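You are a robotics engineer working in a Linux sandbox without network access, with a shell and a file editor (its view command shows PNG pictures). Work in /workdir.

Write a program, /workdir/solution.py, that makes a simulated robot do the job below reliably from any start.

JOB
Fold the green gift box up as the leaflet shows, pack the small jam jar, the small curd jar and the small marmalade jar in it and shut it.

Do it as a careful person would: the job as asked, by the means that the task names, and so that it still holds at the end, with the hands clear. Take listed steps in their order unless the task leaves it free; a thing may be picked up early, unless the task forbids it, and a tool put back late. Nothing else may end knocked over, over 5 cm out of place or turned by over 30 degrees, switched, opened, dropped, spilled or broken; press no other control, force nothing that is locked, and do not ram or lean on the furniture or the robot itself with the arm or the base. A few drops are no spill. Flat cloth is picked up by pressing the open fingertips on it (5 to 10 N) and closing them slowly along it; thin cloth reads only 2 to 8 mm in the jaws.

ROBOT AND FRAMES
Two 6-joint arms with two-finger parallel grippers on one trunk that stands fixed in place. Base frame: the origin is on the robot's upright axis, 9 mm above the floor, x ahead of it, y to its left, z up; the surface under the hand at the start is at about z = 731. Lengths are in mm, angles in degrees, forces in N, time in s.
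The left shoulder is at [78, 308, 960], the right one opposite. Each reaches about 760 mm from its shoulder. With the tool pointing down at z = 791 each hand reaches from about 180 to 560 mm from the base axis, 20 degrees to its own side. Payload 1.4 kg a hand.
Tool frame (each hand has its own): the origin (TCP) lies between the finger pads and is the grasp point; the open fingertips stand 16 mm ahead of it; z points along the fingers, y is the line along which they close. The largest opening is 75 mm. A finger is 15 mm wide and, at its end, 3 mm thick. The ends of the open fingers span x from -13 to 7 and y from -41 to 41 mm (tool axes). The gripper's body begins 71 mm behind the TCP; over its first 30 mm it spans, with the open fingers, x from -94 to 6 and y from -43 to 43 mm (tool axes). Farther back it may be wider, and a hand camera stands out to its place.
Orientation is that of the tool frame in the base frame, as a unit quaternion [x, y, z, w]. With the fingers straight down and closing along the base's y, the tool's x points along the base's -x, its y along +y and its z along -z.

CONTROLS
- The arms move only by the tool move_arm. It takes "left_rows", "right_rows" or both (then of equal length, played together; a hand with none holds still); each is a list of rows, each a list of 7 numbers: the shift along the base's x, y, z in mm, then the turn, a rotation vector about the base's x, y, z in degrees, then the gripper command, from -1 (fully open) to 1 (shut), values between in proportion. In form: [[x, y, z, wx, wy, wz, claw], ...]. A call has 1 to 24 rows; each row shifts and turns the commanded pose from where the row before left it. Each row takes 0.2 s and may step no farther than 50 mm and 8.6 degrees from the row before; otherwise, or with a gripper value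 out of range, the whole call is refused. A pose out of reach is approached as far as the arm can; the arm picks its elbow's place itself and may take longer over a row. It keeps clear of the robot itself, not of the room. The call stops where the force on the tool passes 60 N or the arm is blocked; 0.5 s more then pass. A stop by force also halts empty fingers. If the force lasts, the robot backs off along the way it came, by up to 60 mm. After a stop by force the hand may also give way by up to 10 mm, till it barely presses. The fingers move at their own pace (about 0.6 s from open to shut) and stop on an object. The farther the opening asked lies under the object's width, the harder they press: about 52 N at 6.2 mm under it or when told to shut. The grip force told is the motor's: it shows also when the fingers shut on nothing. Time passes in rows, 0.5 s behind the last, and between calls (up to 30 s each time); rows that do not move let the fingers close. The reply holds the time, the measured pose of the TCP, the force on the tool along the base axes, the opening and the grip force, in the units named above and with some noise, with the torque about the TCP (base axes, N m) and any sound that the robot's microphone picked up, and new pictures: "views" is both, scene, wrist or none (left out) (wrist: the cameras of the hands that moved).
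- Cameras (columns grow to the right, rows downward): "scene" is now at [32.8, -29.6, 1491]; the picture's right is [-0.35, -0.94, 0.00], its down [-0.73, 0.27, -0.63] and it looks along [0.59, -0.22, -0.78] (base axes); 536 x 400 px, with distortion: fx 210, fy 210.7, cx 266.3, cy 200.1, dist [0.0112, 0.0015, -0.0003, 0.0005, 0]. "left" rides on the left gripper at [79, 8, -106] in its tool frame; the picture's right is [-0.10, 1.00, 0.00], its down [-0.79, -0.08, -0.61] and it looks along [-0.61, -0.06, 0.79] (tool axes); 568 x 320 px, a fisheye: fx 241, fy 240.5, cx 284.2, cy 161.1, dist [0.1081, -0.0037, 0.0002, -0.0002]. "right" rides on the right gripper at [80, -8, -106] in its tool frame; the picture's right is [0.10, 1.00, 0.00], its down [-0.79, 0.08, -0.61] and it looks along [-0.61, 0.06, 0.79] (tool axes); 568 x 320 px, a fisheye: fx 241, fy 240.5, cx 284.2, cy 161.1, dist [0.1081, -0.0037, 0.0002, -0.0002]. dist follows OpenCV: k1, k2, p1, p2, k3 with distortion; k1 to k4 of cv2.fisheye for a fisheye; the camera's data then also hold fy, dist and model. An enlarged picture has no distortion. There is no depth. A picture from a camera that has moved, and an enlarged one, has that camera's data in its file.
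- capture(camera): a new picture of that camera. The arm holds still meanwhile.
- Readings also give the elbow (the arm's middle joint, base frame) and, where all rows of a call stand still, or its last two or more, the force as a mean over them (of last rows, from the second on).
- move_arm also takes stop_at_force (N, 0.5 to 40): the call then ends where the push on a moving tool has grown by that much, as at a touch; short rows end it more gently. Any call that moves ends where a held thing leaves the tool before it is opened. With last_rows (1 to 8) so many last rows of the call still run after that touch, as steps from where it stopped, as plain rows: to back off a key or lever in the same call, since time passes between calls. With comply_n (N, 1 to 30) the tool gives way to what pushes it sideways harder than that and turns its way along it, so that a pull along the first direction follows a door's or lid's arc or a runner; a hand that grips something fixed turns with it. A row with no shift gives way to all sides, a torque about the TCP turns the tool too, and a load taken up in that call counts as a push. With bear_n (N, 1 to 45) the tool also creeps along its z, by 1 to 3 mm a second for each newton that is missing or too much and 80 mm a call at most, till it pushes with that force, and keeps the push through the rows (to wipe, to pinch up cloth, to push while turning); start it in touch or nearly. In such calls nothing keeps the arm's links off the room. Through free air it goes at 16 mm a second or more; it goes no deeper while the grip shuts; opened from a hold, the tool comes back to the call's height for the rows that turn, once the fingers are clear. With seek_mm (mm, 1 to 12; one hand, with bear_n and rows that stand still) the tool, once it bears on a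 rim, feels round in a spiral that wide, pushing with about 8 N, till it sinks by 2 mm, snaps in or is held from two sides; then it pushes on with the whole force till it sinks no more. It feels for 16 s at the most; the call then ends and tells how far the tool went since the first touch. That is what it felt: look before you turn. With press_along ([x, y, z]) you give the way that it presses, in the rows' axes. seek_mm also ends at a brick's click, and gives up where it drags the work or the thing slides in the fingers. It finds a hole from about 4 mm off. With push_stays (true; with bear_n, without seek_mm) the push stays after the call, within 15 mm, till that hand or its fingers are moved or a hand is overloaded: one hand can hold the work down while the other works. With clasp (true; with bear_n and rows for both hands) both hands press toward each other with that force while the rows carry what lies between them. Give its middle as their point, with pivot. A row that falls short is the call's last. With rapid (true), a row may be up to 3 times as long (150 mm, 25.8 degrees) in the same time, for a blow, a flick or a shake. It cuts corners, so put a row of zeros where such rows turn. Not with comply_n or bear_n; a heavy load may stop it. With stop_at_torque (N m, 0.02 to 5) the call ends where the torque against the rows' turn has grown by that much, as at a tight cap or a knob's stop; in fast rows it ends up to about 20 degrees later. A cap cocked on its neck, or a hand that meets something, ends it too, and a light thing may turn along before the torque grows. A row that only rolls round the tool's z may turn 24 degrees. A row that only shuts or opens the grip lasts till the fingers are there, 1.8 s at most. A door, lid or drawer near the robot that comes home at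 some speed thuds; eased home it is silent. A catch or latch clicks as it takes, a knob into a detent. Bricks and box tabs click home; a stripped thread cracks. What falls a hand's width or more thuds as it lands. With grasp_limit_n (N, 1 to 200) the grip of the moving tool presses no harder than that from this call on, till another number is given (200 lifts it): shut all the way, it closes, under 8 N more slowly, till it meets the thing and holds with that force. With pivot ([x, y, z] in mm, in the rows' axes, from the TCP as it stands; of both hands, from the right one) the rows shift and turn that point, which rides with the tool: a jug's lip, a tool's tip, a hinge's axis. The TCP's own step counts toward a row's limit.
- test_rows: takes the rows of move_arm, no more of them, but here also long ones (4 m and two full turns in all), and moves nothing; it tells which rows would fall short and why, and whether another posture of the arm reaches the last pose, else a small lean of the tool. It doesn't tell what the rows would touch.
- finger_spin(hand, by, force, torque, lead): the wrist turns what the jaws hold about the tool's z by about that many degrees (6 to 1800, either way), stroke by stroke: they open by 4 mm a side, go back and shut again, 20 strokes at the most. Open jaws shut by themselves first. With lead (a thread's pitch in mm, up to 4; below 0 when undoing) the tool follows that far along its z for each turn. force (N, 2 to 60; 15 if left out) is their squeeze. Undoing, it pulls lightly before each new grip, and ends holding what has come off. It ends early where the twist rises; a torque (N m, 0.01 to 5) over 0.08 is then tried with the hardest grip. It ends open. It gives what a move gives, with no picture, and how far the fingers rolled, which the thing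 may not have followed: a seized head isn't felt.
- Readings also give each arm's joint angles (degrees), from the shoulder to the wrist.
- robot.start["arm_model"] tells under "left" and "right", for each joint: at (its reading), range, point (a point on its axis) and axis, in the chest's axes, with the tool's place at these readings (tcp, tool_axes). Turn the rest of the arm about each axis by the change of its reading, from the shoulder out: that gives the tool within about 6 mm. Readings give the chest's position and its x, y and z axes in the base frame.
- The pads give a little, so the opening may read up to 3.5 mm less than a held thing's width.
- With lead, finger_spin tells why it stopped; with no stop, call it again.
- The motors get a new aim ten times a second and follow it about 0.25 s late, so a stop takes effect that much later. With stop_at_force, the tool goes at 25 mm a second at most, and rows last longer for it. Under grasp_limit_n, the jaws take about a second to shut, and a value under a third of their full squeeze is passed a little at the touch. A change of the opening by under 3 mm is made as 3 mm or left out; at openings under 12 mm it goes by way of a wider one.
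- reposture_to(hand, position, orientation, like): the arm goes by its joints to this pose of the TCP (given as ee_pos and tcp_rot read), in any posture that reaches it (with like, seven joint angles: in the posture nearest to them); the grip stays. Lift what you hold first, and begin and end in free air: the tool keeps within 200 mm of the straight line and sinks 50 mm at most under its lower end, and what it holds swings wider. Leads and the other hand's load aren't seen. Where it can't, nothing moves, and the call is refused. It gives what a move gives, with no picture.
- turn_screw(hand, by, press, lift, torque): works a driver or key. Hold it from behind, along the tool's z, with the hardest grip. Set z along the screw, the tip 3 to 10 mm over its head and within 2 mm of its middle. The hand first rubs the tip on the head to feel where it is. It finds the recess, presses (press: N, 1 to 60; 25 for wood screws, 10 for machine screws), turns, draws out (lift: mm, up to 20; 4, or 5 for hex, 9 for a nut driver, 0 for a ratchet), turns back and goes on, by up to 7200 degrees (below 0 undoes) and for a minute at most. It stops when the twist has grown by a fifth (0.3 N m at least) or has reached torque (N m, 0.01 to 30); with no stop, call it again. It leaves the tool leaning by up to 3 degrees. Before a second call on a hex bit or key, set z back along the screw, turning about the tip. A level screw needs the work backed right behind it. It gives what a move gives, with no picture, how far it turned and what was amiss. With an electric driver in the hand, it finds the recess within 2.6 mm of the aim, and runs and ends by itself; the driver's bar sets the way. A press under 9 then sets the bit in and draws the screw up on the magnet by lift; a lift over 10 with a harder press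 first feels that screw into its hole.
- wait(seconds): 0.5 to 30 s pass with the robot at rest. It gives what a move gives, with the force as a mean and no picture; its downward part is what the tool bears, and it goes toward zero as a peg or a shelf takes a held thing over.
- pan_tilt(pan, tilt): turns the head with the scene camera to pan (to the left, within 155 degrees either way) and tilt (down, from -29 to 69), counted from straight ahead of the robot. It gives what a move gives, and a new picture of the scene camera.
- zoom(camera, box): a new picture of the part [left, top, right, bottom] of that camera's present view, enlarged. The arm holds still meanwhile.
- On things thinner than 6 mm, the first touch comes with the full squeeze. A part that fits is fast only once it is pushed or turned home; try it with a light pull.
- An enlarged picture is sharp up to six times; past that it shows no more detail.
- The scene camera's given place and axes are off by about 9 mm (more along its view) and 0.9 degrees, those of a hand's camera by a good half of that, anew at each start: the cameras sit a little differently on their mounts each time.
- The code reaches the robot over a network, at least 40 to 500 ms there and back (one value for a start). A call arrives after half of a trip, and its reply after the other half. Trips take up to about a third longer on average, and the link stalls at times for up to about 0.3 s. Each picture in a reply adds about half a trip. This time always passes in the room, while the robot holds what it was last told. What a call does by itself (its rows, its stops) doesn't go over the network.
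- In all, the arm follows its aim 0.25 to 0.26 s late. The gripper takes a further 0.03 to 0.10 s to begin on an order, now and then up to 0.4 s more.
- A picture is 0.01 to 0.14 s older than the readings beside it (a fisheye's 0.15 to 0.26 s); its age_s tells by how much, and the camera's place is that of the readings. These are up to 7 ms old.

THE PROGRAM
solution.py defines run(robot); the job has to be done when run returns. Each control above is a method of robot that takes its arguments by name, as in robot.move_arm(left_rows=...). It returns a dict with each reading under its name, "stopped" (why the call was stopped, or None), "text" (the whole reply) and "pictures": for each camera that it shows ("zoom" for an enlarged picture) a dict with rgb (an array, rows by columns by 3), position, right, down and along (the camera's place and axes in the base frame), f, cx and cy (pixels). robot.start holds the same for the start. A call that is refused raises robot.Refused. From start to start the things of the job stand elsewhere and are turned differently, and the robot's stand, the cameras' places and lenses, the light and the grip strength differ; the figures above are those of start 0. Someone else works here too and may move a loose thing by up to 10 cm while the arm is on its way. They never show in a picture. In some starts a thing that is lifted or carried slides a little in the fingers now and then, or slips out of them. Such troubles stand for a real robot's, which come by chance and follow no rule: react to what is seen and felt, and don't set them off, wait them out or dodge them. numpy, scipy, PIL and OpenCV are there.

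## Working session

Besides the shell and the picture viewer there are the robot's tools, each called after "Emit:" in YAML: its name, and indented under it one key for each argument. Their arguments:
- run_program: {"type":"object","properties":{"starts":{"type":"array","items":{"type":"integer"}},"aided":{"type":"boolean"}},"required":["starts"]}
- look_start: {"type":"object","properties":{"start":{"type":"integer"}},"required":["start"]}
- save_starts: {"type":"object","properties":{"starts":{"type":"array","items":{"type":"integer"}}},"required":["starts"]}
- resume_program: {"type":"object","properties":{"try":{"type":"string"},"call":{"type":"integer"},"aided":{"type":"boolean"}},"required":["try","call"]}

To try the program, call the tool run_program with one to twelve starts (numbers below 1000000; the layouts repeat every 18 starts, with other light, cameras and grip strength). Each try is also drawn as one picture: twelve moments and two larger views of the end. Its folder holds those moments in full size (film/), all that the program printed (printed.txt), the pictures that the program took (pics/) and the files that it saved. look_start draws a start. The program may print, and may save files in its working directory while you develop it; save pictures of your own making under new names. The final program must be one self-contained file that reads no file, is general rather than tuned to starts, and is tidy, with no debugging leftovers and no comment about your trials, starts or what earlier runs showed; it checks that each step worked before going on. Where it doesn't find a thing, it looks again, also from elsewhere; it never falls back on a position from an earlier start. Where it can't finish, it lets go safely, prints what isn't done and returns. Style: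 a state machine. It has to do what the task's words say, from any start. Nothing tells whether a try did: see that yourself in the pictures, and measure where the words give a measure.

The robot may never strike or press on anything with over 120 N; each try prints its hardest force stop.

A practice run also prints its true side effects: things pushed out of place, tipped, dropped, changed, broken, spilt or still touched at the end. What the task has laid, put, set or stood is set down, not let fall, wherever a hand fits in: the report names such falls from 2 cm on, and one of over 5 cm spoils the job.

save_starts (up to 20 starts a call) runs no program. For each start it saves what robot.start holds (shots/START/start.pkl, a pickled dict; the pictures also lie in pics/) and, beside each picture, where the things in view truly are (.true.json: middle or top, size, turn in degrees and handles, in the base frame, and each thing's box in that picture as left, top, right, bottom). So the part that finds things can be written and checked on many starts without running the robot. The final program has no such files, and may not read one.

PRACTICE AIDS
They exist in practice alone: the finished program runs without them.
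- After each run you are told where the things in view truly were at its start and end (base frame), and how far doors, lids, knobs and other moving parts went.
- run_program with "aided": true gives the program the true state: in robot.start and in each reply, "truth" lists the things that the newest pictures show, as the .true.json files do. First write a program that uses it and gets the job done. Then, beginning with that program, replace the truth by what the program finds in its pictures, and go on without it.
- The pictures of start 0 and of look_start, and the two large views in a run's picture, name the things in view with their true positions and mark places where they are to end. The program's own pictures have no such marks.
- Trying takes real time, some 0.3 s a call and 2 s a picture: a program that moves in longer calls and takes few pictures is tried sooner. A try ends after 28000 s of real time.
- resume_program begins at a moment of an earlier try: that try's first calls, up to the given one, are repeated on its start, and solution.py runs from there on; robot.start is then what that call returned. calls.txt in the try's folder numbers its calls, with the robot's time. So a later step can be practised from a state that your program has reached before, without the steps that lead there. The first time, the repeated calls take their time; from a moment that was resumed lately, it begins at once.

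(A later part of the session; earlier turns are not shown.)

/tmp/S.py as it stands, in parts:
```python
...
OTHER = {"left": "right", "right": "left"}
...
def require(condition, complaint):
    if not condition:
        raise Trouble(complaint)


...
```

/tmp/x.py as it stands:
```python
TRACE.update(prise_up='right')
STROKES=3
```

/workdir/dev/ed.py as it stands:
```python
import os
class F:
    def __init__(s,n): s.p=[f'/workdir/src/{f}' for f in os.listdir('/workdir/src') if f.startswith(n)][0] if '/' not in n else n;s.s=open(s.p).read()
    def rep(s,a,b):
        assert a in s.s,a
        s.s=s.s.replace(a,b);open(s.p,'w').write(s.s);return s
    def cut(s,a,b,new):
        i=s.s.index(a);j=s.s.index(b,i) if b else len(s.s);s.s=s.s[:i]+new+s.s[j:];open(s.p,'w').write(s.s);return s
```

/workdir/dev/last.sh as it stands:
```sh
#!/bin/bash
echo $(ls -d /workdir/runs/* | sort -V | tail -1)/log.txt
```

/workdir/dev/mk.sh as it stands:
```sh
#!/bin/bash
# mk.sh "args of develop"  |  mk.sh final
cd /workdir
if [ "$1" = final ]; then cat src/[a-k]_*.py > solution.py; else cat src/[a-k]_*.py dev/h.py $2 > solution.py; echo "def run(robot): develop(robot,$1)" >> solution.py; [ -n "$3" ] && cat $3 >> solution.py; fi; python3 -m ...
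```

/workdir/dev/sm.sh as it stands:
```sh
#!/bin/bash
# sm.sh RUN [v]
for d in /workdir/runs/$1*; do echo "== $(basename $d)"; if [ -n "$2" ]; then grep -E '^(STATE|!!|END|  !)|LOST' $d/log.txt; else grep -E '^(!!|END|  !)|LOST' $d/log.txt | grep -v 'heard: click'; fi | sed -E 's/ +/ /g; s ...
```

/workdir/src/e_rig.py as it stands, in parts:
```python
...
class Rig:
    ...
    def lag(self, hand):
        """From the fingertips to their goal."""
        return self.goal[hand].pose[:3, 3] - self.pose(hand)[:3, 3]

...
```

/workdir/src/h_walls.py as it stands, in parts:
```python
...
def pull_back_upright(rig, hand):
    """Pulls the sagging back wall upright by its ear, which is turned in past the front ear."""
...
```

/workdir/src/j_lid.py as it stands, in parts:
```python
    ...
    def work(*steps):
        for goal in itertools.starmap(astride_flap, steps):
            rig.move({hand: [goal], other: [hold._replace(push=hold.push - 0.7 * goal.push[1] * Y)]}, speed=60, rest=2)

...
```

```bash
cd /workdir && cat dev/split.py; dev/sm.sh 143_start95 | head; python3 - <<'E'
import sys
sys.path.insert(0,'dev')
from ed import F
F('h_').rep('''    work([(95, 48, 30, 31, (-1.2, -7.5)), (95, 45, 14, 28, (-1, -7)), (95, 28, 4, 29, (-1, -5)),
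          (95, 13, -3, 30, (-1, -3.5))], speed=60, rest=2)''','''    work([(95, 54, 40, 26, (-1.5, -6)), (95, 52, 32, 23, (-1.2, -10))], speed=60, rest=1)
    work([(95, 45, 14, 27, (-1, -7)), (95, 28, 4, 29, (-1, -5)), (95, 13, -3, 30, (-1, -3.5))], speed=60, rest=2)''')
F('h_').rep('''        if rig.folds["back"] < 82:
            pull_back_upright(rig, hand)
''','''        if rig.folds[f"{hand} inner"] < 40 and rig.folds["back"] < 82:
            pull_back_upright(rig, hand)
        elif rig.folds["back"] < 74:
            pull_back_upright(rig, OTHER[hand])
''')
F('e_').rep('''            off = [hand for hand in hands if np.linalg.norm(self.lag(hand)) > tolerance]
            if not off:
                return
''','''            off = [hand for hand in hands if np.linalg.norm(self.lag(hand)) > tolerance]
            if not off:
                return
            require(max(np.linalg.norm(self.lag(hand)) for hand in off) < 20, "something is in a hand's way")
''')
E
(cat dev/split.py; echo "SPLIT.update(roll_side='left')") > /tmp/x.py; dev/mk.sh "resume=('161_start59',368),until='RIGHT_ROLL',most=1" /tmp/x.py
```

```text
SPLIT={}
def _go(s,hand,*goals,**a):
    who=sys._getframe(1).f_code.co_name
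    if who not in SPLIT: return s.move({hand:goals},**a)
    for g in goals:
        s.move({hand:[g]},**a);r=s.call('capture',camera=SPLIT[who]);log('      >',s.n,s.state())
        if SPLIT.get('save'): cv2.imwrite(f'/workdir/view/s{s.n}.png',s.close_up(carry(s.box,np.concatenate(box_outlines(s.folds)))).rgb.clip(0,255).astype(np.uint8)[...,::-1])
Dev.go=_go
== 143_start95
!! lift the blank's edges off the table: the front panel stands at 5 degrees.
!! lift the blank's edges off the table: the front panel stands at 6 degrees.
!! lift the blank's edges off the table: the front panel stands at 10 degrees.
!! roll the left side wall in: the back panel stands at 79 degrees.
!! roll the left side wall in: the left outer panel stands at 52 degrees.
!! roll the left side wall in: the left outer panel stands at 53 degrees.
!! roll the left side wall in: the left outer panel stands at 53 degrees.
END 864 None box 414 -4 -94 rfe=90 li=71 front=87 rbe=80 ro=34 lt=27 lid=-30 cpu 246
```

Emit:
resume_program:
  try: "161_start59"
  call: 368
  aided: true

```text
start 59: the program ran to its end; ended at 657 s after 43 calls; force stops 0; side effects: none; picture: runs/162_start59/film.png
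truly, at the start (base frame, mm): green gift box middle [425.0, 128.0, 737.0], turned 39.0 degrees; small jam jar middle [357.0, 434.0, 755.0], turned 6.0 degrees; green gift box inside top [422.0, 131.0, 738.0], turned 39.0 degrees; small curd jar middle [539.0, 411.0, 755.0], turned 66.0 degrees; small marmalade jar middle [448.0, -106.0, 755.0], turned -112.0 degrees; green gift box left inner wall middle [274.0, 7.0, 737.0], turned to -0.0 degrees (shut 90.0, open 0.0); green gift box left wall top middle [300.0, 28.0, 737.0], turned to -0.0 degrees (shut 90.0, open 0.0); green gift box left outer wall middle [327.0, 50.0, 737.0], turned to -0.0 degrees (shut 90.0, open 0.0); green gift box left front ear middle [388.0, -6.0, 737.0], turned to -0.0 degrees (shut 90.0, open 0.0); green gift box lid middle [321.0, 256.0, 737.0], turned to -0.0 degrees (shut 90.0, open 0.0); green gift box right lid wing middle [403.0, 322.0, 737.0], turned to 0.0 degrees (shut 90.0, open 0.0); green gift box tuck flap middle [273.0, 317.0, 737.0], turned to -0.0 degrees (shut 90.0, open 0.0); green gift box left back ear middle [286.0, 121.0, 737.0], turned to 0.0 degrees (shut 90.0, open 0.0); green gift box back wall middle [372.0, 193.0, 737.0], turned to -0.0 degrees (shut 90.0, open 0.0); green gift box right back ear middle [461.0, 262.0, 737.0], turned to 0.0 degrees (shut 90.0, open 0.0); green gift box left lid wing middle [240.0, 190.0, 737.0], turned to 0.0 degrees (shut 90.0, open 0.0)
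truly, at the end (base frame, mm): green gift box middle [408.0, -4.0, 737.0], turned -86.0 degrees; small jam jar middle [357.0, 434.0, 755.0], turned 6.0 degrees; green gift box inside top [412.0, -4.0, 738.0], turned -86.0 degrees; small curd jar middle [539.0, 411.0, 755.0], turned 66.0 degrees; small marmalade jar middle [626.0, -274.0, 755.0], turned -137.0 degrees; green gift box right front ear middle [383.0, -96.0, 769.0], turned to 89.2 degrees (shut 90.0, open 0.0); green gift box front wall middle [354.0, -8.0, 768.0], turned to 84.6 degrees (shut 90.0, open 0.0); green gift box left inner wall middle [401.0, 99.0, 804.0], turned to 64.7 degrees (shut 90.0, open 0.0); green gift box right back ear middle [448.0, -93.0, 770.0], turned to 86.7 degrees (shut 90.0, open 0.0); green gift box right wall top middle [419.0, -157.0, 767.0], turned to 1.2 degrees (shut 90.0, open 0.0); green gift box right outer wall middle [416.0, -126.0, 751.0], turned to 26.6 degrees (shut 90.0, open 0.0); green gift box right inner wall middle [421.0, -186.0, 783.0], turned to 1.2 degrees (shut 90.0, open 0.0); green gift box right lid wing middle [512.0, -102.0, 834.0], turned to 0.0 degrees (shut 90.0, open 0.0); green gift box left lid wing middle [498.0, 107.0, 834.0], turned to -1.3 degrees (shut 90.0, open 0.0); green gift box left wall top middle [399.0, 128.0, 790.0], turned to 41.7 degrees (shut 90.0, open 0.0); green gift box lid middle [505.0, 3.0, 834.0], turned to -36.1 degrees (shut 90.0, open 0.0)
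truly, parts that move: green gift box left inner wall turns from 90 (shut) to 0 (open) degrees: -0 at the start, -0 to 111.6 on the way, 64.7 at the end; green gift box left wall top turns from 90 (shut) to 0 (open) degrees: -0 at the start, -0 to 76.1 on the way, 41.7 at the end; green gift box left outer wall turns from 90 (shut) to 0 (open) degrees: -0 at the start, -0 to 90.4 on the way, 51.6 at the end; green gift box left front ear turns from 90 (shut) to 0 (open) degrees: -0 at the start, -75.2 to 172 on the way, 89.2 at the end; green gift box lid turns from 90 (shut) to 0 (open) degrees: -0 at the start, -57.4 to 6.4 on the way, -36.1 at the end; green gift box right lid wing turns from 90 (shut) to 0 (open) degrees: 0 at the start, 0 to 0.1 on the way, 0 at the end; green gift box tuck flap turns from 90 (shut) to 0 (open) degrees: -0 at the start, -0 to 24.6 on the way, 7.6 at the end; green gift box left back ear turns from 90 (shut) to 0 (open) degrees: 0 at the start, -36.9 to 155.2 on the way, 79.6 at the end
Trying to roll the left side wall in: the left outer panel stands at 52 degrees.
```

```bash
cd /workdir; grep -A60 "look roll_side" $(dev/last.sh) | cut -c1-170
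```

```text
  393 look roll_side l #3 161/194 err[2.3 4.7] -1.1 front=86/88 back=82/82 lo=36/36 lt=1/3 li=-0/1
   394 m roll_side L[-78 -10  53] lag[1 8 5] F[ 1  0 -4] w51.5 R[ 47 -63  34] lag[-2  9  5] F[  0   0 -12] w2.5
  395 look roll_side l #5 182/220 err[-1.5  3.8] -0.7 lbe=80/90 lo=91/90 lt=68/66 li=15/17
  ! 396 stopped in row 6 (left hand): the held thing left the tool; the commanded pose is now the measured one
   397 m roll_side L[-89  -5  48] lag[ 4  7 10] F[-2 -2 -5] w22.7 R[ 45 -58  35] lag[0 4 4] F[ 1 -1 -7] w2.5
   398 m roll_side L[-79  -3   9] lag[-1  6  3] F[ 0  0 -3] w29.1 R[ 46 -59  34] lag[-1  5  5] F[  1  -1 -10] w2.5
   399 m roll_side L[-89   0  11] lag[-1  3  2] F[0 0 1] w9.0 R[ 47 -59  34] lag[-2  5  5] F[  2  -1 -11] w2.5
   400 m roll_side L[-94   0  10] lag[4 3 2] F[ -6   0 -10] w9.0 R[ 49 -59  33] lag[-4  5  6] F[  5  -1 -11] w2.5
   401 m roll_side L[-98   0   6] lag[ 4  3 -1] F[-7  1 -9] w19.0 R[ 50 -59  33] lag[-5  5  6] F[  5  -1 -11] w2.5
   402 m roll_side L[-85   4  90] lag[-5 -1  0] F[0 0 2] w30.5 R[ 48 -59  34] lag[-3  5  6] F[  1  -1 -11] w2.5
  403 look require_rolled l #6 241/263 err[-2.1  3.4] -0.8 lo=52/52 lt=38/42 li=69/65
!! Trying to roll the left side wall in: the left outer panel stands at 52 degrees.
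   404 m release L[-85   4  89] lag[-1 -1  0] F[0 0 1] w30.5
   405 m release L[-85   3  90] lag[-2  0 -1] F[0 0 0] w44.5
   406 m release L[-85 -13 137] lag[-2 -3 -2] F[0 0 1] w44.5
   407 m release L[-85 -13 206] lag[-3 -3 -1] F[0 0 1] w44.5
   408 m release R[ 43 -57  37] lag[ 4 -3 -3] F[-1  0 -2] w2.5
   409 m release R[ 44 -59  33] lag[ 2 -1  1] F[0 0 0] w16.5
   410 m release R[ 68 -61  76] lag[ 4 -1  0] F[ 2 -1  3] w16.5
   411 m release R[ 69 -61 147] lag[ 4 -2  0] F[ 2 -1  2] w16.5
END 411 State.RECOVER box 408 -4 -86 rfe=89 front=85 li=65 rbe=87 ro=27 lt=42 lid=-36 cpu 18
```

```bash
cd /workdir && python3 - <<'E'
import sys
sys.path.insert(0,'dev')
from ed import F
F('h_').rep('''    work([(95, 54, 40, 26, (-1.5, -6)), (95, 52, 32, 23, (-1.2, -10))], speed=60, rest=1)
    work([(95, 45, 14, 27, (-1, -7)), ''','''    work([(95, 50, 40, 34, (-4, -6)), (95, 52, 34, 25, (-4.5, -9))], speed=60, rest=2)
    work([(95, 46, 24, 23, (-3, -10))], speed=60, rest=2)
    work([(95, 42, 14, 27, (-1, -7)), ''')
E
echo "TRACE.update(roll_side='left')" > /tmp/x.py; dev/mk.sh "resume=('161_start59',368),until='RIGHT_ROLL',most=1" /tmp/x.py
```

```text
(no output)
```

Emit:
resume_program:
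  try: "161_start59"
  call: 368
  aided: true

```text
start 59: the program ran to its end; ended at 662 s after 49 calls; force stops 0; side effects: none; picture: runs/163_start59/film.png
truly, at the start (base frame, mm): green gift box middle [425.0, 128.0, 737.0], turned 39.0 degrees; small jam jar middle [357.0, 434.0, 755.0], turned 6.0 degrees; green gift box inside top [422.0, 131.0, 738.0], turned 39.0 degrees; small curd jar middle [539.0, 411.0, 755.0], turned 66.0 degrees; small marmalade jar middle [448.0, -106.0, 755.0], turned -112.0 degrees; green gift box left inner wall middle [274.0, 7.0, 737.0], turned to -0.0 degrees (shut 90.0, open 0.0); green gift box left wall top middle [300.0, 28.0, 737.0], turned to -0.0 degrees (shut 90.0, open 0.0); green gift box left outer wall middle [327.0, 50.0, 737.0], turned to -0.0 degrees (shut 90.0, open 0.0); green gift box left front ear middle [388.0, -6.0, 737.0], turned to -0.0 degrees (shut 90.0, open 0.0); green gift box lid middle [321.0, 256.0, 737.0], turned to -0.0 degrees (shut 90.0, open 0.0); green gift box right lid wing middle [403.0, 322.0, 737.0], turned to 0.0 degrees (shut 90.0, open 0.0); green gift box tuck flap middle [273.0, 317.0, 737.0], turned to -0.0 degrees (shut 90.0, open 0.0); green gift box left back ear middle [286.0, 121.0, 737.0], turned to 0.0 degrees (shut 90.0, open 0.0); green gift box back wall middle [372.0, 193.0, 737.0], turned to -0.0 degrees (shut 90.0, open 0.0); green gift box right back ear middle [461.0, 262.0, 737.0], turned to 0.0 degrees (shut 90.0, open 0.0); green gift box left lid wing middle [240.0, 190.0, 737.0], turned to 0.0 degrees (shut 90.0, open 0.0)
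truly, at the end (base frame, mm): green gift box middle [410.0, -5.0, 737.0], turned -85.0 degrees; small jam jar middle [357.0, 434.0, 755.0], turned 6.0 degrees; green gift box inside top [414.0, -5.0, 738.0], turned -85.0 degrees; small curd jar middle [539.0, 411.0, 755.0], turned 66.0 degrees; small marmalade jar middle [626.0, -274.0, 755.0], turned -137.0 degrees; green gift box right front ear middle [386.0, -98.0, 769.0], turned to 89.2 degrees (shut 90.0, open 0.0); green gift box front wall middle [355.0, -10.0, 768.0], turned to 84.6 degrees (shut 90.0, open 0.0); green gift box left inner wall middle [400.0, 98.0, 806.0], turned to 64.0 degrees (shut 90.0, open 0.0); green gift box right back ear middle [452.0, -93.0, 770.0], turned to 86.7 degrees (shut 90.0, open 0.0); green gift box right wall top middle [423.0, -157.0, 767.0], turned to 1.1 degrees (shut 90.0, open 0.0); green gift box right outer wall middle [421.0, -126.0, 751.0], turned to 26.9 degrees (shut 90.0, open 0.0); green gift box right inner wall middle [426.0, -187.0, 784.0], turned to 1.2 degrees (shut 90.0, open 0.0); green gift box right lid wing middle [515.0, -101.0, 834.0], turned to 0.0 degrees (shut 90.0, open 0.0); green gift box left lid wing middle [497.0, 108.0, 834.0], turned to -1.3 degrees (shut 90.0, open 0.0); green gift box left wall top middle [398.0, 126.0, 790.0], turned to 40.1 degrees (shut 90.0, open 0.0); green gift box lid middle [506.0, 3.0, 834.0], turned to -36.0 degrees (shut 90.0, open 0.0)
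truly, parts that move: green gift box left inner wall turns from 90 (shut) to 0 (open) degrees: -0 at the start, -0 to 111.9 on the way, 64 at the end; green gift box left wall top turns from 90 (shut) to 0 (open) degrees: -0 at the start, -0 to 71.8 on the way, 40.1 at the end; green gift box left outer wall turns from 90 (shut) to 0 (open) degrees: -0 at the start, -0 to 90.4 on the way, 51.6 at the end; green gift box left front ear turns from 90 (shut) to 0 (open) degrees: -0 at the start, -0 to 90 on the way, 89.2 at the end; green gift box lid turns from 90 (shut) to 0 (open) degrees: -0 at the start, -36.2 to -0 on the way, -36 at the end; green gift box right lid wing turns from 90 (shut) to 0 (open) degrees: 0 at the start, 0 to 0 on the way, 0 at the end; green gift box tuck flap turns from 90 (shut) to 0 (open) degrees: -0 at the start, -0 to -0 on the way, -0 at the end; green gift box left back ear turns from 90 (shut) to 0 (open) degrees: 0 at the start, 0 to 91.4 on the way, 79.6 at the end
Trying to roll the left side wall in: the left outer panel stands at 52 degrees.
```

```bash
cd /workdir; grep -A60 "look roll_side" $(dev/last.sh) | grep -v release | cut -c1-150
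```

```text
  390 look roll_side l #3 150/186 err[4.2 3.4] -1.5 front=86/87 back=82/82 lo=36/36 lt=1/3 li=0/1
   391 m roll_side L[-79 -10  55] lag[1 8 3] F[ 3  1 -5] w51.5 R[ 48 -64  34] lag[-3 10  5] F[  0   0 -12] w2.5
      > 392 box 408 -5 -84 lt=65 li=14 lo=90 lfe=90 rfe=89 lbe=90 front=87 ro=27 rbe=87
  393 look roll_side l #5 187/225 err[-0.6  4. ] -1.1 lbe=80/90 lo=91/90 lt=66/65 li=13/14
   394 m roll_side L[-85  -7  53] lag[0 9 6] F[ 2 -1 -6] w24.1 R[ 46 -60  35] lag[-1  6  5] F[ -1   0 -11] w2.5
      > 395 box 408 -5 -84 lt=72 lo=90 lfe=90 li=56 rfe=89 lbe=90 front=87 ro=27 rbe=87
  ! 396 stopped in row 4 (left hand): the held thing left the tool; the commanded pose is now the measured one
   397 m roll_side L[-86 -12  32] lag[ 1 15 18] F[-1 -1 -2] w24.1 R[ 46 -59  35] lag[-1  5  4] F[ 0  0 -9] w2.5
      > 398 box 409 -5 -85 lfe=89 lo=89 li=88 lt=71 rfe=89 lbe=89 front=87 ro=27 rbe=87 back=81
   399 m roll_side L[-80  -4   8] lag[0 7 4] F[ 0  0 -3] w30.0 R[ 47 -60  35] lag[-2  6  5] F[  1   0 -11] w2.5
      > 400 box 409 -5 -85 li=93 lo=89 lfe=89 rfe=89 lt=70 lbe=89 front=86 ro=27 rbe=87 back=81
   401 m roll_side L[-89   0  10] lag[-1  3  4] F[0 0 2] w9.2 R[ 48 -60  34] lag[-3  6  5] F[  1  -1 -11] w2.5
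      > 402 box 410 -5 -85 lo=90 li=112 lfe=90 lt=68 lbe=90 rfe=89 front=86 ro=27 rbe=87 back=81
   403 m roll_side L[-94   0   9] lag[4 3 3] F[-6  0 -9] w9.5 R[ 50 -60  34] lag[-5  6  5] F[  4  -1 -12] w2.5
      > 404 box 410 -5 -85 lo=90 li=112 lfe=90 lt=68 lbe=90 rfe=89 front=86 ro=27 rbe=87 back=81
   405 m roll_side L[-98   1   6] lag[ 4  2 -1] F[-7  1 -9] w18.8 R[ 51 -60  34] lag[-6  6  6] F[  5  -1 -12] w2.5
      > 406 box 410 -5 -85 lo=90 li=110 lfe=90 rfe=89 lbe=90 lt=71 front=86 ro=27 rbe=87 back=81
   407 m roll_side L[-89   4  89] lag[-1 -1  1] F[ 0 -1  2] w30.2 R[ 49 -60  34] lag[-4  6  5] F[  1  -1 -11] w2.5
      > 408 box 410 -5 -85 li=64 rfe=89 front=86 lt=40 lfe=89 lbe=80 lo=52 ro=27 rbe=87
  409 look require_rolled l #6 184/198 err[-1.4  3.1] -0.2 lo=52/52 lt=37/40 li=67/64
!! Trying to roll the left side wall in: the left outer panel stands at 52 degrees.
END 417 State.RECOVER box 410 -5 -85 rfe=89 front=85 li=64 rbe=87 ro=27 lt=40 lid=-36 cpu 21
```

```bash
cd /workdir && python3 - <<'E'
import sys
sys.path.insert(0,'dev')
from ed import F
F('h_').rep('''    work([(95, 50, 40, 34, (-4, -6)), (95, 52, 34, 25, (-4.5, -9))], speed=60, rest=2)
    work([(95, 46, 24, 23, (-3, -10))], speed=60, rest=2)
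    work([(95, 42, 14, 27, (-1, -7)), ''','''    work([(96, 47, 62, 56, (-1.5, -0.5)), (96, 50, 64, 32, (-1.5, -0.5))], speed=60, rest=1)
    work([(95, 49, 48, 31, (-3.8, -6))], speed=60, rest=1)
    work([(95, 49, 32, 28, (-1.8, -9))], speed=60, rest=1)
    work([(95, 45, 14, 28, (-1, -7)), ''')
E
echo "TRACE.update(roll_side='left')" > /tmp/x.py; dev/mk.sh "resume=('161_start59',368),until='RIGHT_ROLL',most=1" /tmp/x.py
```

```text
(no output)
```

Emit:
resume_program:
  try: "161_start59"
  call: 368
  aided: true

```text
start 59: the program ran to its end; ended at 674 s after 55 calls; force stops 0; side effects: none; picture: runs/164_start59/film.png
truly, at the start (base frame, mm): green gift box middle [425.0, 128.0, 737.0], turned 39.0 degrees; small jam jar middle [357.0, 434.0, 755.0], turned 6.0 degrees; green gift box inside top [422.0, 131.0, 738.0], turned 39.0 degrees; small curd jar middle [539.0, 411.0, 755.0], turned 66.0 degrees; small marmalade jar middle [448.0, -106.0, 755.0], turned -112.0 degrees; green gift box left inner wall middle [274.0, 7.0, 737.0], turned to -0.0 degrees (shut 90.0, open 0.0); green gift box left wall top middle [300.0, 28.0, 737.0], turned to -0.0 degrees (shut 90.0, open 0.0); green gift box left outer wall middle [327.0, 50.0, 737.0], turned to -0.0 degrees (shut 90.0, open 0.0); green gift box left front ear middle [388.0, -6.0, 737.0], turned to -0.0 degrees (shut 90.0, open 0.0); green gift box lid middle [321.0, 256.0, 737.0], turned to -0.0 degrees (shut 90.0, open 0.0); green gift box right lid wing middle [403.0, 322.0, 737.0], turned to 0.0 degrees (shut 90.0, open 0.0); green gift box tuck flap middle [273.0, 317.0, 737.0], turned to -0.0 degrees (shut 90.0, open 0.0); green gift box left back ear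 middle [286.0, 121.0, 737.0], turned to 0.0 degrees (shut 90.0, open 0.0); green gift box back wall middle [372.0, 193.0, 737.0], turned to -0.0 degrees (shut 90.0, open 0.0); green gift box right back ear middle [461.0, 262.0, 737.0], turned to 0.0 degrees (shut 90.0, open 0.0); green gift box left lid wing middle [240.0, 190.0, 737.0], turned to 0.0 degrees (shut 90.0, open 0.0)
truly, at the end (base frame, mm): green gift box middle [403.0, -5.0, 737.0], turned -86.0 degrees; small jam jar middle [357.0, 434.0, 755.0], turned 6.0 degrees; green gift box inside top [407.0, -5.0, 738.0], turned -86.0 degrees; small curd jar middle [539.0, 411.0, 755.0], turned 66.0 degrees; small marmalade jar middle [626.0, -274.0, 755.0], turned -137.0 degrees; green gift box left wall top middle [396.0, 85.0, 800.0], turned to 81.0 degrees (shut 90.0, open 0.0); green gift box left lid wing middle [479.0, 106.0, 839.0], turned to -1.3 degrees (shut 90.0, open 0.0); green gift box left inner wall middle [396.0, 81.0, 770.0], turned to 98.3 degrees (shut 90.0, open 0.0); green gift box left outer wall middle [396.0, 88.0, 769.0], turned to 89.6 degrees (shut 90.0, open 0.0); green gift box right inner wall middle [417.0, -187.0, 783.0], turned to 1.2 degrees (shut 90.0, open 0.0); green gift box left front ear middle [366.0, 83.0, 767.0], turned to 89.4 degrees (shut 90.0, open 0.0); green gift box left back ear middle [425.0, 87.0, 768.0], turned to 89.4 degrees (shut 90.0, open 0.0); green gift box lid middle [487.0, 2.0, 839.0], turned to -36.0 degrees (shut 90.0, open 0.0); green gift box right wall top middle [415.0, -157.0, 767.0], turned to 1.1 degrees (shut 90.0, open 0.0); green gift box right lid wing middle [495.0, -103.0, 839.0], turned to 0.0 degrees (shut 90.0, open 0.0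); green gift box front wall middle [351.0, -9.0, 768.0], turned to 88.4 degrees (shut 90.0, open 0.0)
truly, parts that move: green gift box left inner wall turns from 90 (shut) to 0 (open) degrees: -0 at the start, -0 to 109.8 on the way, 98.3 at the end; green gift box left wall top turns from 90 (shut) to 0 (open) degrees: -0 at the start, -0 to 81 on the way, 81 at the end; green gift box left outer wall turns from 90 (shut) to 0 (open) degrees: -0 at the start, -0 to 90.4 on the way, 89.6 at the end; green gift box left front ear turns from 90 (shut) to 0 (open) degrees: -0 at the start, -0 to 90.1 on the way, 89.4 at the end; green gift box lid turns from 90 (shut) to 0 (open) degrees: -0 at the start, -36.2 to -0 on the way, -36 at the end; green gift box right lid wing turns from 90 (shut) to 0 (open) degrees: 0 at the start, 0 to 0 on the way, 0 at the end; green gift box tuck flap turns from 90 (shut) to 0 (open) degrees: -0 at the start, -0 to -0 on the way, -0 at the end; green gift box left back ear turns from 90 (shut) to 0 (open) degrees: 0 at the start, 0 to 91 on the way, 89.4 at the end
```

```bash
cd /workdir; grep -A60 "look roll_side" $(dev/last.sh) | grep -v release | cut -c1-150
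```

```text
  392 look roll_side l #3 149/188 err[5.3 3.9] -1.4 front=88/89 back=83/82 lo=37/36 lt=1/3 li=-1/1
   393 m roll_side L[-79 -10  53] lag[2 8 6] F[ 2  1 -4] w51.0 R[ 48 -66  35] lag[-3 11  4] F[ -1   1 -13] w2.5
      > 394 box 403 -4 -85 lt=65 lo=90 li=20 lfe=90 rfe=89 lbe=90 front=88 ro=27 rbe=87
  395 look roll_side l #5 198/237 err[-1.4  3.2] -1.1 lbe=80/90 lo=90/90 lt=69/65 li=16/20
   396 m roll_side L[-90  -6  64] lag[ 1 -1  1] F[2 0 0] w31.9 R[ 48 -60  35] lag[-3  6  4] F[  0   0 -12] w2.5
      > 397 box 403 -5 -86 lt=41 lo=90 lfe=90 li=9 rfe=89 front=87 lbe=90 ro=27 rbe=87 back=80
   398 m roll_side L[-87  -9  56] lag[2 6 4] F[ 5  0 -6] w30.8 R[ 47 -60  35] lag[-2  6  4] F[ -1   0 -12] w2.5
      > 399 box 403 -5 -86 lt=67 lfe=90 lo=90 li=29 rfe=89 front=87 lbe=90 ro=27 rbe=87
   400 m roll_side L[-85  -9  49] lag[ 2 12  7] F[ 1  0 -7] w26.6 R[ 48 -60  36] lag[-3  6  4] F[  0   0 -12] w2.5
      > 401 box 403 -5 -86 lt=74 lfe=90 lo=90 li=55 rfe=89 lbe=90 front=87 ro=27 rbe=87
   402 m roll_side L[-79  -2  10] lag[-1  5  3] F[ 0  1 -3] w30.0 R[ 48 -60  35] lag[-3  6  4] F[  0   0 -12] w2.5
      > 403 box 403 -5 -86 li=87 lo=90 lfe=90 lt=75 lbe=90 rfe=89 front=87 ro=27 rbe=87 back=82
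   404 m roll_side L[-90   1  10] lag[0 2 4] F[-1  0  3] w9.2 R[ 49 -60  35] lag[-4  6  4] F[  1   0 -12] w2.5
      > 405 box 403 -5 -86 lo=90 li=110 lfe=90 lt=70 lbe=90 rfe=89 front=87 ro=27 rbe=87 back=82
   406 m roll_side L[-95   0   8] lag[5 3 4] F[-7  0 -8] w9.5 R[ 50 -60  35] lag[-5  6  5] F[  4   0 -12] w2.5
      > 407 box 403 -5 -86 lo=90 li=109 lfe=90 lbe=90 lt=71 rfe=89 front=87 ro=27 rbe=87 back=82
   408 m roll_side L[-99   1   5] lag[5 2 0] F[-8  0 -8] w18.5 R[ 51 -60  35] lag[-6  6  5] F[  5   0 -12] w2.5
      > 409 box 403 -5 -86 lo=90 li=107 lfe=90 lbe=90 lt=73 rfe=89 front=87 ro=27 rbe=87 back=82
   410 m roll_side L[-92   4  90] lag[ 2 -1  0] F[0 0 1] w30.2 R[ 49 -60  35] lag[-4  6  4] F[  0   0 -12] w2.5
      > 411 box 403 -5 -86 lt=72 rfe=89 front=87 li=107 lo=90 lfe=90 lbe=90 ro=27 rbe=87
  412 look require_rolled l #6 218/225 err[-0.9  3.5] -0.2 lbe=81/90 lo=90/90 lt=80/72 li=100/107
   413 m let_go R[ 51 -64  34] lag[-2  4  1] F[ 0  0 -1] w30.5
   414 m let_go R[ 74 -63 123] lag[-2  1  1] F[0 0 2] w30.5
   415 m roll_side R[190 -15 142] lag[ 0  0 -2] F[0 0 0] w30.5
      > 416 box 403 -5 -86 lt=72 li=107 lo=90 lfe=90 lbe=90 front=87 back=82 lid=-36
   417 m lock_side L[-86  -1  73] lag[1 1 1] F[ 0  0 -1] w0.0
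  418 look require_rolled l #8 91/102 err[-0.9  3.6] -0.2 lbe=81/90 lo=90/90 lt=80/72 li=100/107
   419 m lock_side L[-84  -1  74] lag[-1  1  0] F[ 0  0 -1] w0.0
  ! 420 heard: click
   420 m lock_side L[-89  -3  64] lag[4 3 2] F[  1   0 -17] w0.0
   421 m lift_off L[-88  -1  86] lag[-1 -2 -1] F[0 0 1] w0.0
   422 m lift_off L[-88   0 124] lag[-1 -2  0] F[-1  0  2] w0.0
  423 look require_rolled l #10 99/112 err[-0.6  5.2] -0.3 lo=90/90 lt=92/81 li=88/98
STATE 423 RIGHT_ROLL box 403 -5 -86 lt=81 li=98 lo=90 lfe=89 lbe=89 lid=-36 front=88 back=88
END 423 State.RIGHT_ROLL box 403 -5 -86 lt=81 li=98 lo=90 lfe=89 lbe=89 lid=-36 front=88 back=88 cpu 27
```

```bash
cd /workdir && cat src/c_arm.py | sed -n 1,132p; sed -n '/^def front_grip/,/^def turn_box/p' src/h_walls.py
```

```text
# ---------------------------------------------------------------- arms
# A hand's pose is the frame of its fingertips: the tool's axes, with the
# origin midway between the ends of the fingers.

TIP = frame((0.5, 0, 15.5))
FULL_OPENING = 75.0
HAND_CORNERS = [(x, side * y, z) for side in (-1, 1) for x, y, z in (
    (0, 41, 0), (-94, 44, -84), (0, 60, -70), (-138, 28, -130), (-138, 28, -205), (106, 23, -113))]
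SHOULDER = {"left": vec(60, 300, 960), "right": vec(60, -300, 960)}
SHOULDER_OUT, UPPER_ARM, FOREARM, FOREARM_BEND, WRIST_LINK = 20.0, 264.0, 252.2, 13.76, 74.0
WRIST_TO_TIP = vec(44.0, 0, 166.0) + TIP[:3, 3]
LOWEST = vec(-140, -88, 2, -88, -88, -118)
HIGHEST = vec(140, 118, 175, 88, 88, 118)
STIFFNESS = np.radians(vec(80, 80, 80, 10, 10, 10))  # N m for each degree that a joint gives
FRICTION = vec(0.15, 0.33, 0.3, 0.25, 0.25, 0.2)  # degrees that a joint trails its aim


def joints_for(hand, pose):
    """Swing, shoulder, elbow, pitch, yaw and roll for a pose; None if it is too far."""
    axes = pose[:3, :3]
    wrist = pose[:3, 3] - axes @ WRIST_TO_TIP - SHOULDER[hand]
    swing = math.degrees(math.atan2(wrist[1], wrist[0]))
    back = turn(-swing * Z)
    wrist, axes = back @ wrist, back @ axes
    pitch = math.degrees(math.atan2(axes[0, 2], axes[2, 2])) % 360
    yaw = math.degrees(math.asin(np.clip(-axes[1, 2], -1, 1)))
    rest = (turn(pitch * Y) @ turn(yaw * X)).T @ axes
    roll = math.degrees(math.atan2(rest[1, 0], rest[0, 0]))
    out, up = wrist[0] - SHOULDER_OUT - WRIST_LINK * sin(pitch), wrist[2] - WRIST_LINK * cos(pitch)
    straight = (out * out + up * up - UPPER_ARM ** 2 - FOREARM ** 2) / (2 * UPPER_ARM * FOREARM)
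    if abs(straight) >= 1:
        return None
    bend = math.degrees(math.acos(straight))
    shoulder = math.degrees(math.atan2(out, up)
                            - math.atan2(FOREARM * sin(bend), UPPER_ARM + FOREARM * cos(bend)))
    elbow = bend + FOREARM_BEND
    return vec(swing, shoulder, elbow, pitch - shoulder - elbow, yaw, roll)


def link_frames(hand, q):
    """Frames at the six joints and, last, at the fingertips."""
    steps = ((SHOULDER[hand], Z), (SHOULDER_OUT * X, Y), (UPPER_ARM * Z, Y),
             (FOREARM * vec(-sin(FOREARM_BEND), 0, cos(FOREARM_BEND)), Y),
             (WRIST_LINK * Z, X), (0 * Z, Z))
    frames = [np.eye(4)]
    for (shift, axis), angle in zip(steps, q):
        frames.append(frames[-1] @ frame(shift, turn(axis * angle)))
    return frames[1:] + [frames[-1] @ frame(WRIST_TO_TIP)]


def tip_levers(hand, q):
    """Torque on each joint for each N, and for each N m, at the fingertips (base axes)."""
    *links, tip = link_frames(hand, q)
    axes = np.array([link[:3, axis] for link, axis in zip(links, (2, 1, 1, 1, 0, 2))])
    return np.array([np.cross(axes, [tip[:3, 3] - link[:3, 3] for link in links]) / 1000, axes])


def joint_margin(hand, pose):
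    """Degrees between the pose and the nearest end of a joint."""
    q = joints_for(hand, pose)
    if q is None:
        return -90.0
    return float(min((q - LOWEST).min(), (HIGHEST - q).min(), q[2] - FOREARM_BEND - 20))


def hand_pose(tip, toe, lean=(0, 0)):
    """Fingers down at tip, their slanted edge toward the heading toe (degrees).

    lean: degrees by which the wrist is then tipped toward x and toward y.
    """
    upright = turn(toe * Z) @ np.diag([-1.0, 1.0, -1.0])
    return frame(tip, turn((-lean[1], lean[0], 0)) @ upright)


def pointing(tip, wrist, camera):
    """Fingers at tip, with the wrist and the camera lying in the given directions from them."""
    z = -unit(wrist)
    x = unit(camera - z * (camera @ z))
    return frame(tip, np.column_stack([x, np.cross(z, x), z]))


def trunk_gap(pose):
    """About how far a hand is from the robot's trunk."""
    x, y, z = carry(pose, (-20, 0, -103))
    height = (z - 850) / 100
    return x - 247 + 36.5 * height + 13 * max(height, -1.4) ** 2 + 0.8 * max(0, abs(y) - 380)


def finger_edges(opening):
    """Points on the fingers' outline as the hand's camera sees it, and the directions there."""
    corners = np.array([(6.3, 21, -59.5), (6.3, 7.4, -27.1), (6.3, 2.7, -0.3), (6.3, 0, -0.3),
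                        (-6.2, 0, -0.3), (-34.3, 1.35, -31.5)]) + (0, opening / 2 + 0.5, 0)
    spans = ((8, 0.03, 0.9), (8, 0.1, 0.92), (2, 0.4, 0.6), (3, 0.3, 0.8), (10, 0.1, 1.0))
    points, directions = [], []
    for side in (-1, 1):
        ends = corners * (1, side, 1)
        for a, b, (count, first, last) in zip(ends, ends[1:], spans):
            points += [a + (b - a) * t for t in np.linspace(first, last, count)]
            directions += [side * unit(b - a)] * count
    return np.array(points), np.array(directions)


def image_normals(picture, points, directions):
    pixels = picture.project(points)
    along = picture.project(points + 0.3 * directions) - pixels
    along /= np.linalg.norm(along, axis=1, keepdims=True) + 1e-9
    return pixels, np.column_stack([-along[:, 1], along[:, 0]])


def calibrate_mount(picture, nominal, opening):
    """Where the camera truly sits on the hand, from the open fingers in its picture.

    Returns that frame and the share of the fingers' outline that fits it.
    """
    points, directions = finger_edges(opening)
    change = np.zeros(6)
    for reach in (20, 14, 9, 5, 3):
        view = inverse(nudged(nominal, change))
        pixels, normals = image_normals(picture, carry(view, points), directions @ view[:3, :3].T)
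        offsets = np.arange(-reach, reach + 0.1, 0.5)
        light = picture.colours(pixels[:, None] + offsets[:, None] * normals[:, None]).max(-1)
        found, strength = steepest_rise(light, offsets, np.roll(light, 4, 1) < 95)
        seen = pixels + found[:, None] * normals

        def residuals(c):
            now = picture.project(carry(inverse(nudged(nominal, c)), points))
            return ((now - seen) * normals).sum(1)[strength > 25]

        change, _ = solve(residuals, change, vec(4, 4, 4, 0.3, 0.3, 0.3), reach / 6)
    return nudged(nominal, change), np.sum(abs(residuals(change)) < 0.6) / len(points)
def front_grip(hand, angle, x, lean):
    return about(FRONT_CREASE, (90 - angle) * X) @ sided(hand, hand_pose((x, -HALF_Y, 39.5), 180, (lean, 0)))


def holding_front(pose, down, torque):
    """Presses down through the front wall's crease, and the wall inward with a torque."""
    lever = (vec(pose[0, 3], *FRONT_CREASE[1:]) - pose[:3, 3]) / 1000
    return Goal(pose, None, -down * Z, np.cross(lever, -down * Z) - torque * X)


def pinch_front(rig, hand, x, lean):
    def pose():
        angle = rig.folds["front"]
        return shifted(front_grip(hand, 92, x, lean), 0, -55 * cos(angle) - 1.5, WALL * (sin(angle) - 1))

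    rig.go(hand, Goal(up(pose(), 95), 36), up(pose(), 45))
    rig.look(hand, "front")
    rig.go(hand, up(pose(), 35), pose(), speed=100)
    rig.go(hand, Goal(pose(), 0), grasp_limit_n=200, rest=2)
    require_card(rig, hand)


def hold_front(rig, hand):
    pinch_front(rig, hand, 45, 32)
    rig.folds["front"] = np.clip(rig.folds["front"], 86, 90)
    rig.go(hand, holding_front(front_grip(hand, rig.folds["front"], 45, 32), 14, 0.02), speed=80)


def carried(goal, start, target):
    """Goals that ride with the box from its place at the start to the target."""
    shifts = [inverse(start) @ between(start, target, share) for share in np.linspace(0, 1, 6)]
    return [goal._replace(pose=shift @ goal.pose, push=shift[:3, :3] @ goal.push) for shift in shifts]


def drag_box(rig, target):
    """Takes the open box along by its front wall."""
    hand, other = "right", "left"
    over_lid = [waypoint(rig, hand, (0, 240, 230))] if rig.pose(hand)[1, 3] > 100 else []
    rig.travel({other: aside(rig, other)})
    rig.go(hand, *over_lid, waypoint(rig, hand, (30, 20, 240)))
    pinch_front(rig, hand, 30, 25)
    rig.go(hand, *carried(holding_front(up(front_grip(hand, 88, 30, 25), 3), 0, 0.04), rig.box, target), speed=120)
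    rig.settle(hand, tolerance=5)
    rig.expect_box(6, 3, target)
    if rig.folds["left outer"] < 78:
        rig.folds["front"] = 80
    let_go(rig, hand)


def shove_box(rig, target):
    """Takes the box along between both hands, once its lid overhangs the front wall."""
    def at_end(hand, gap, force=0):
        return sided(hand, Goal(hand_pose((HALF_X + 4 + gap, 0, 22), 90, (35, -15)), 0, -force * X))

    rig.travel({hand: Goal(beside(hand), 0) for hand in HANDS})
    rig.move({hand: [at_end(hand, 30)] for hand in HANDS})
    rig.move({hand: [at_end(hand, 0, 1), *carried(at_end(hand, 0, 7), rig.box, target)] for hand in HANDS}, speed=60)
    rig.expect_box(10, 5, target)
    poses = {hand: rig.pose(hand) for hand in HANDS}
    rig.move({hand: [pose, backed(pose, 50), beside(hand)] for hand, pose in poses.items()}, speed=100)


def turn_box(job):
```

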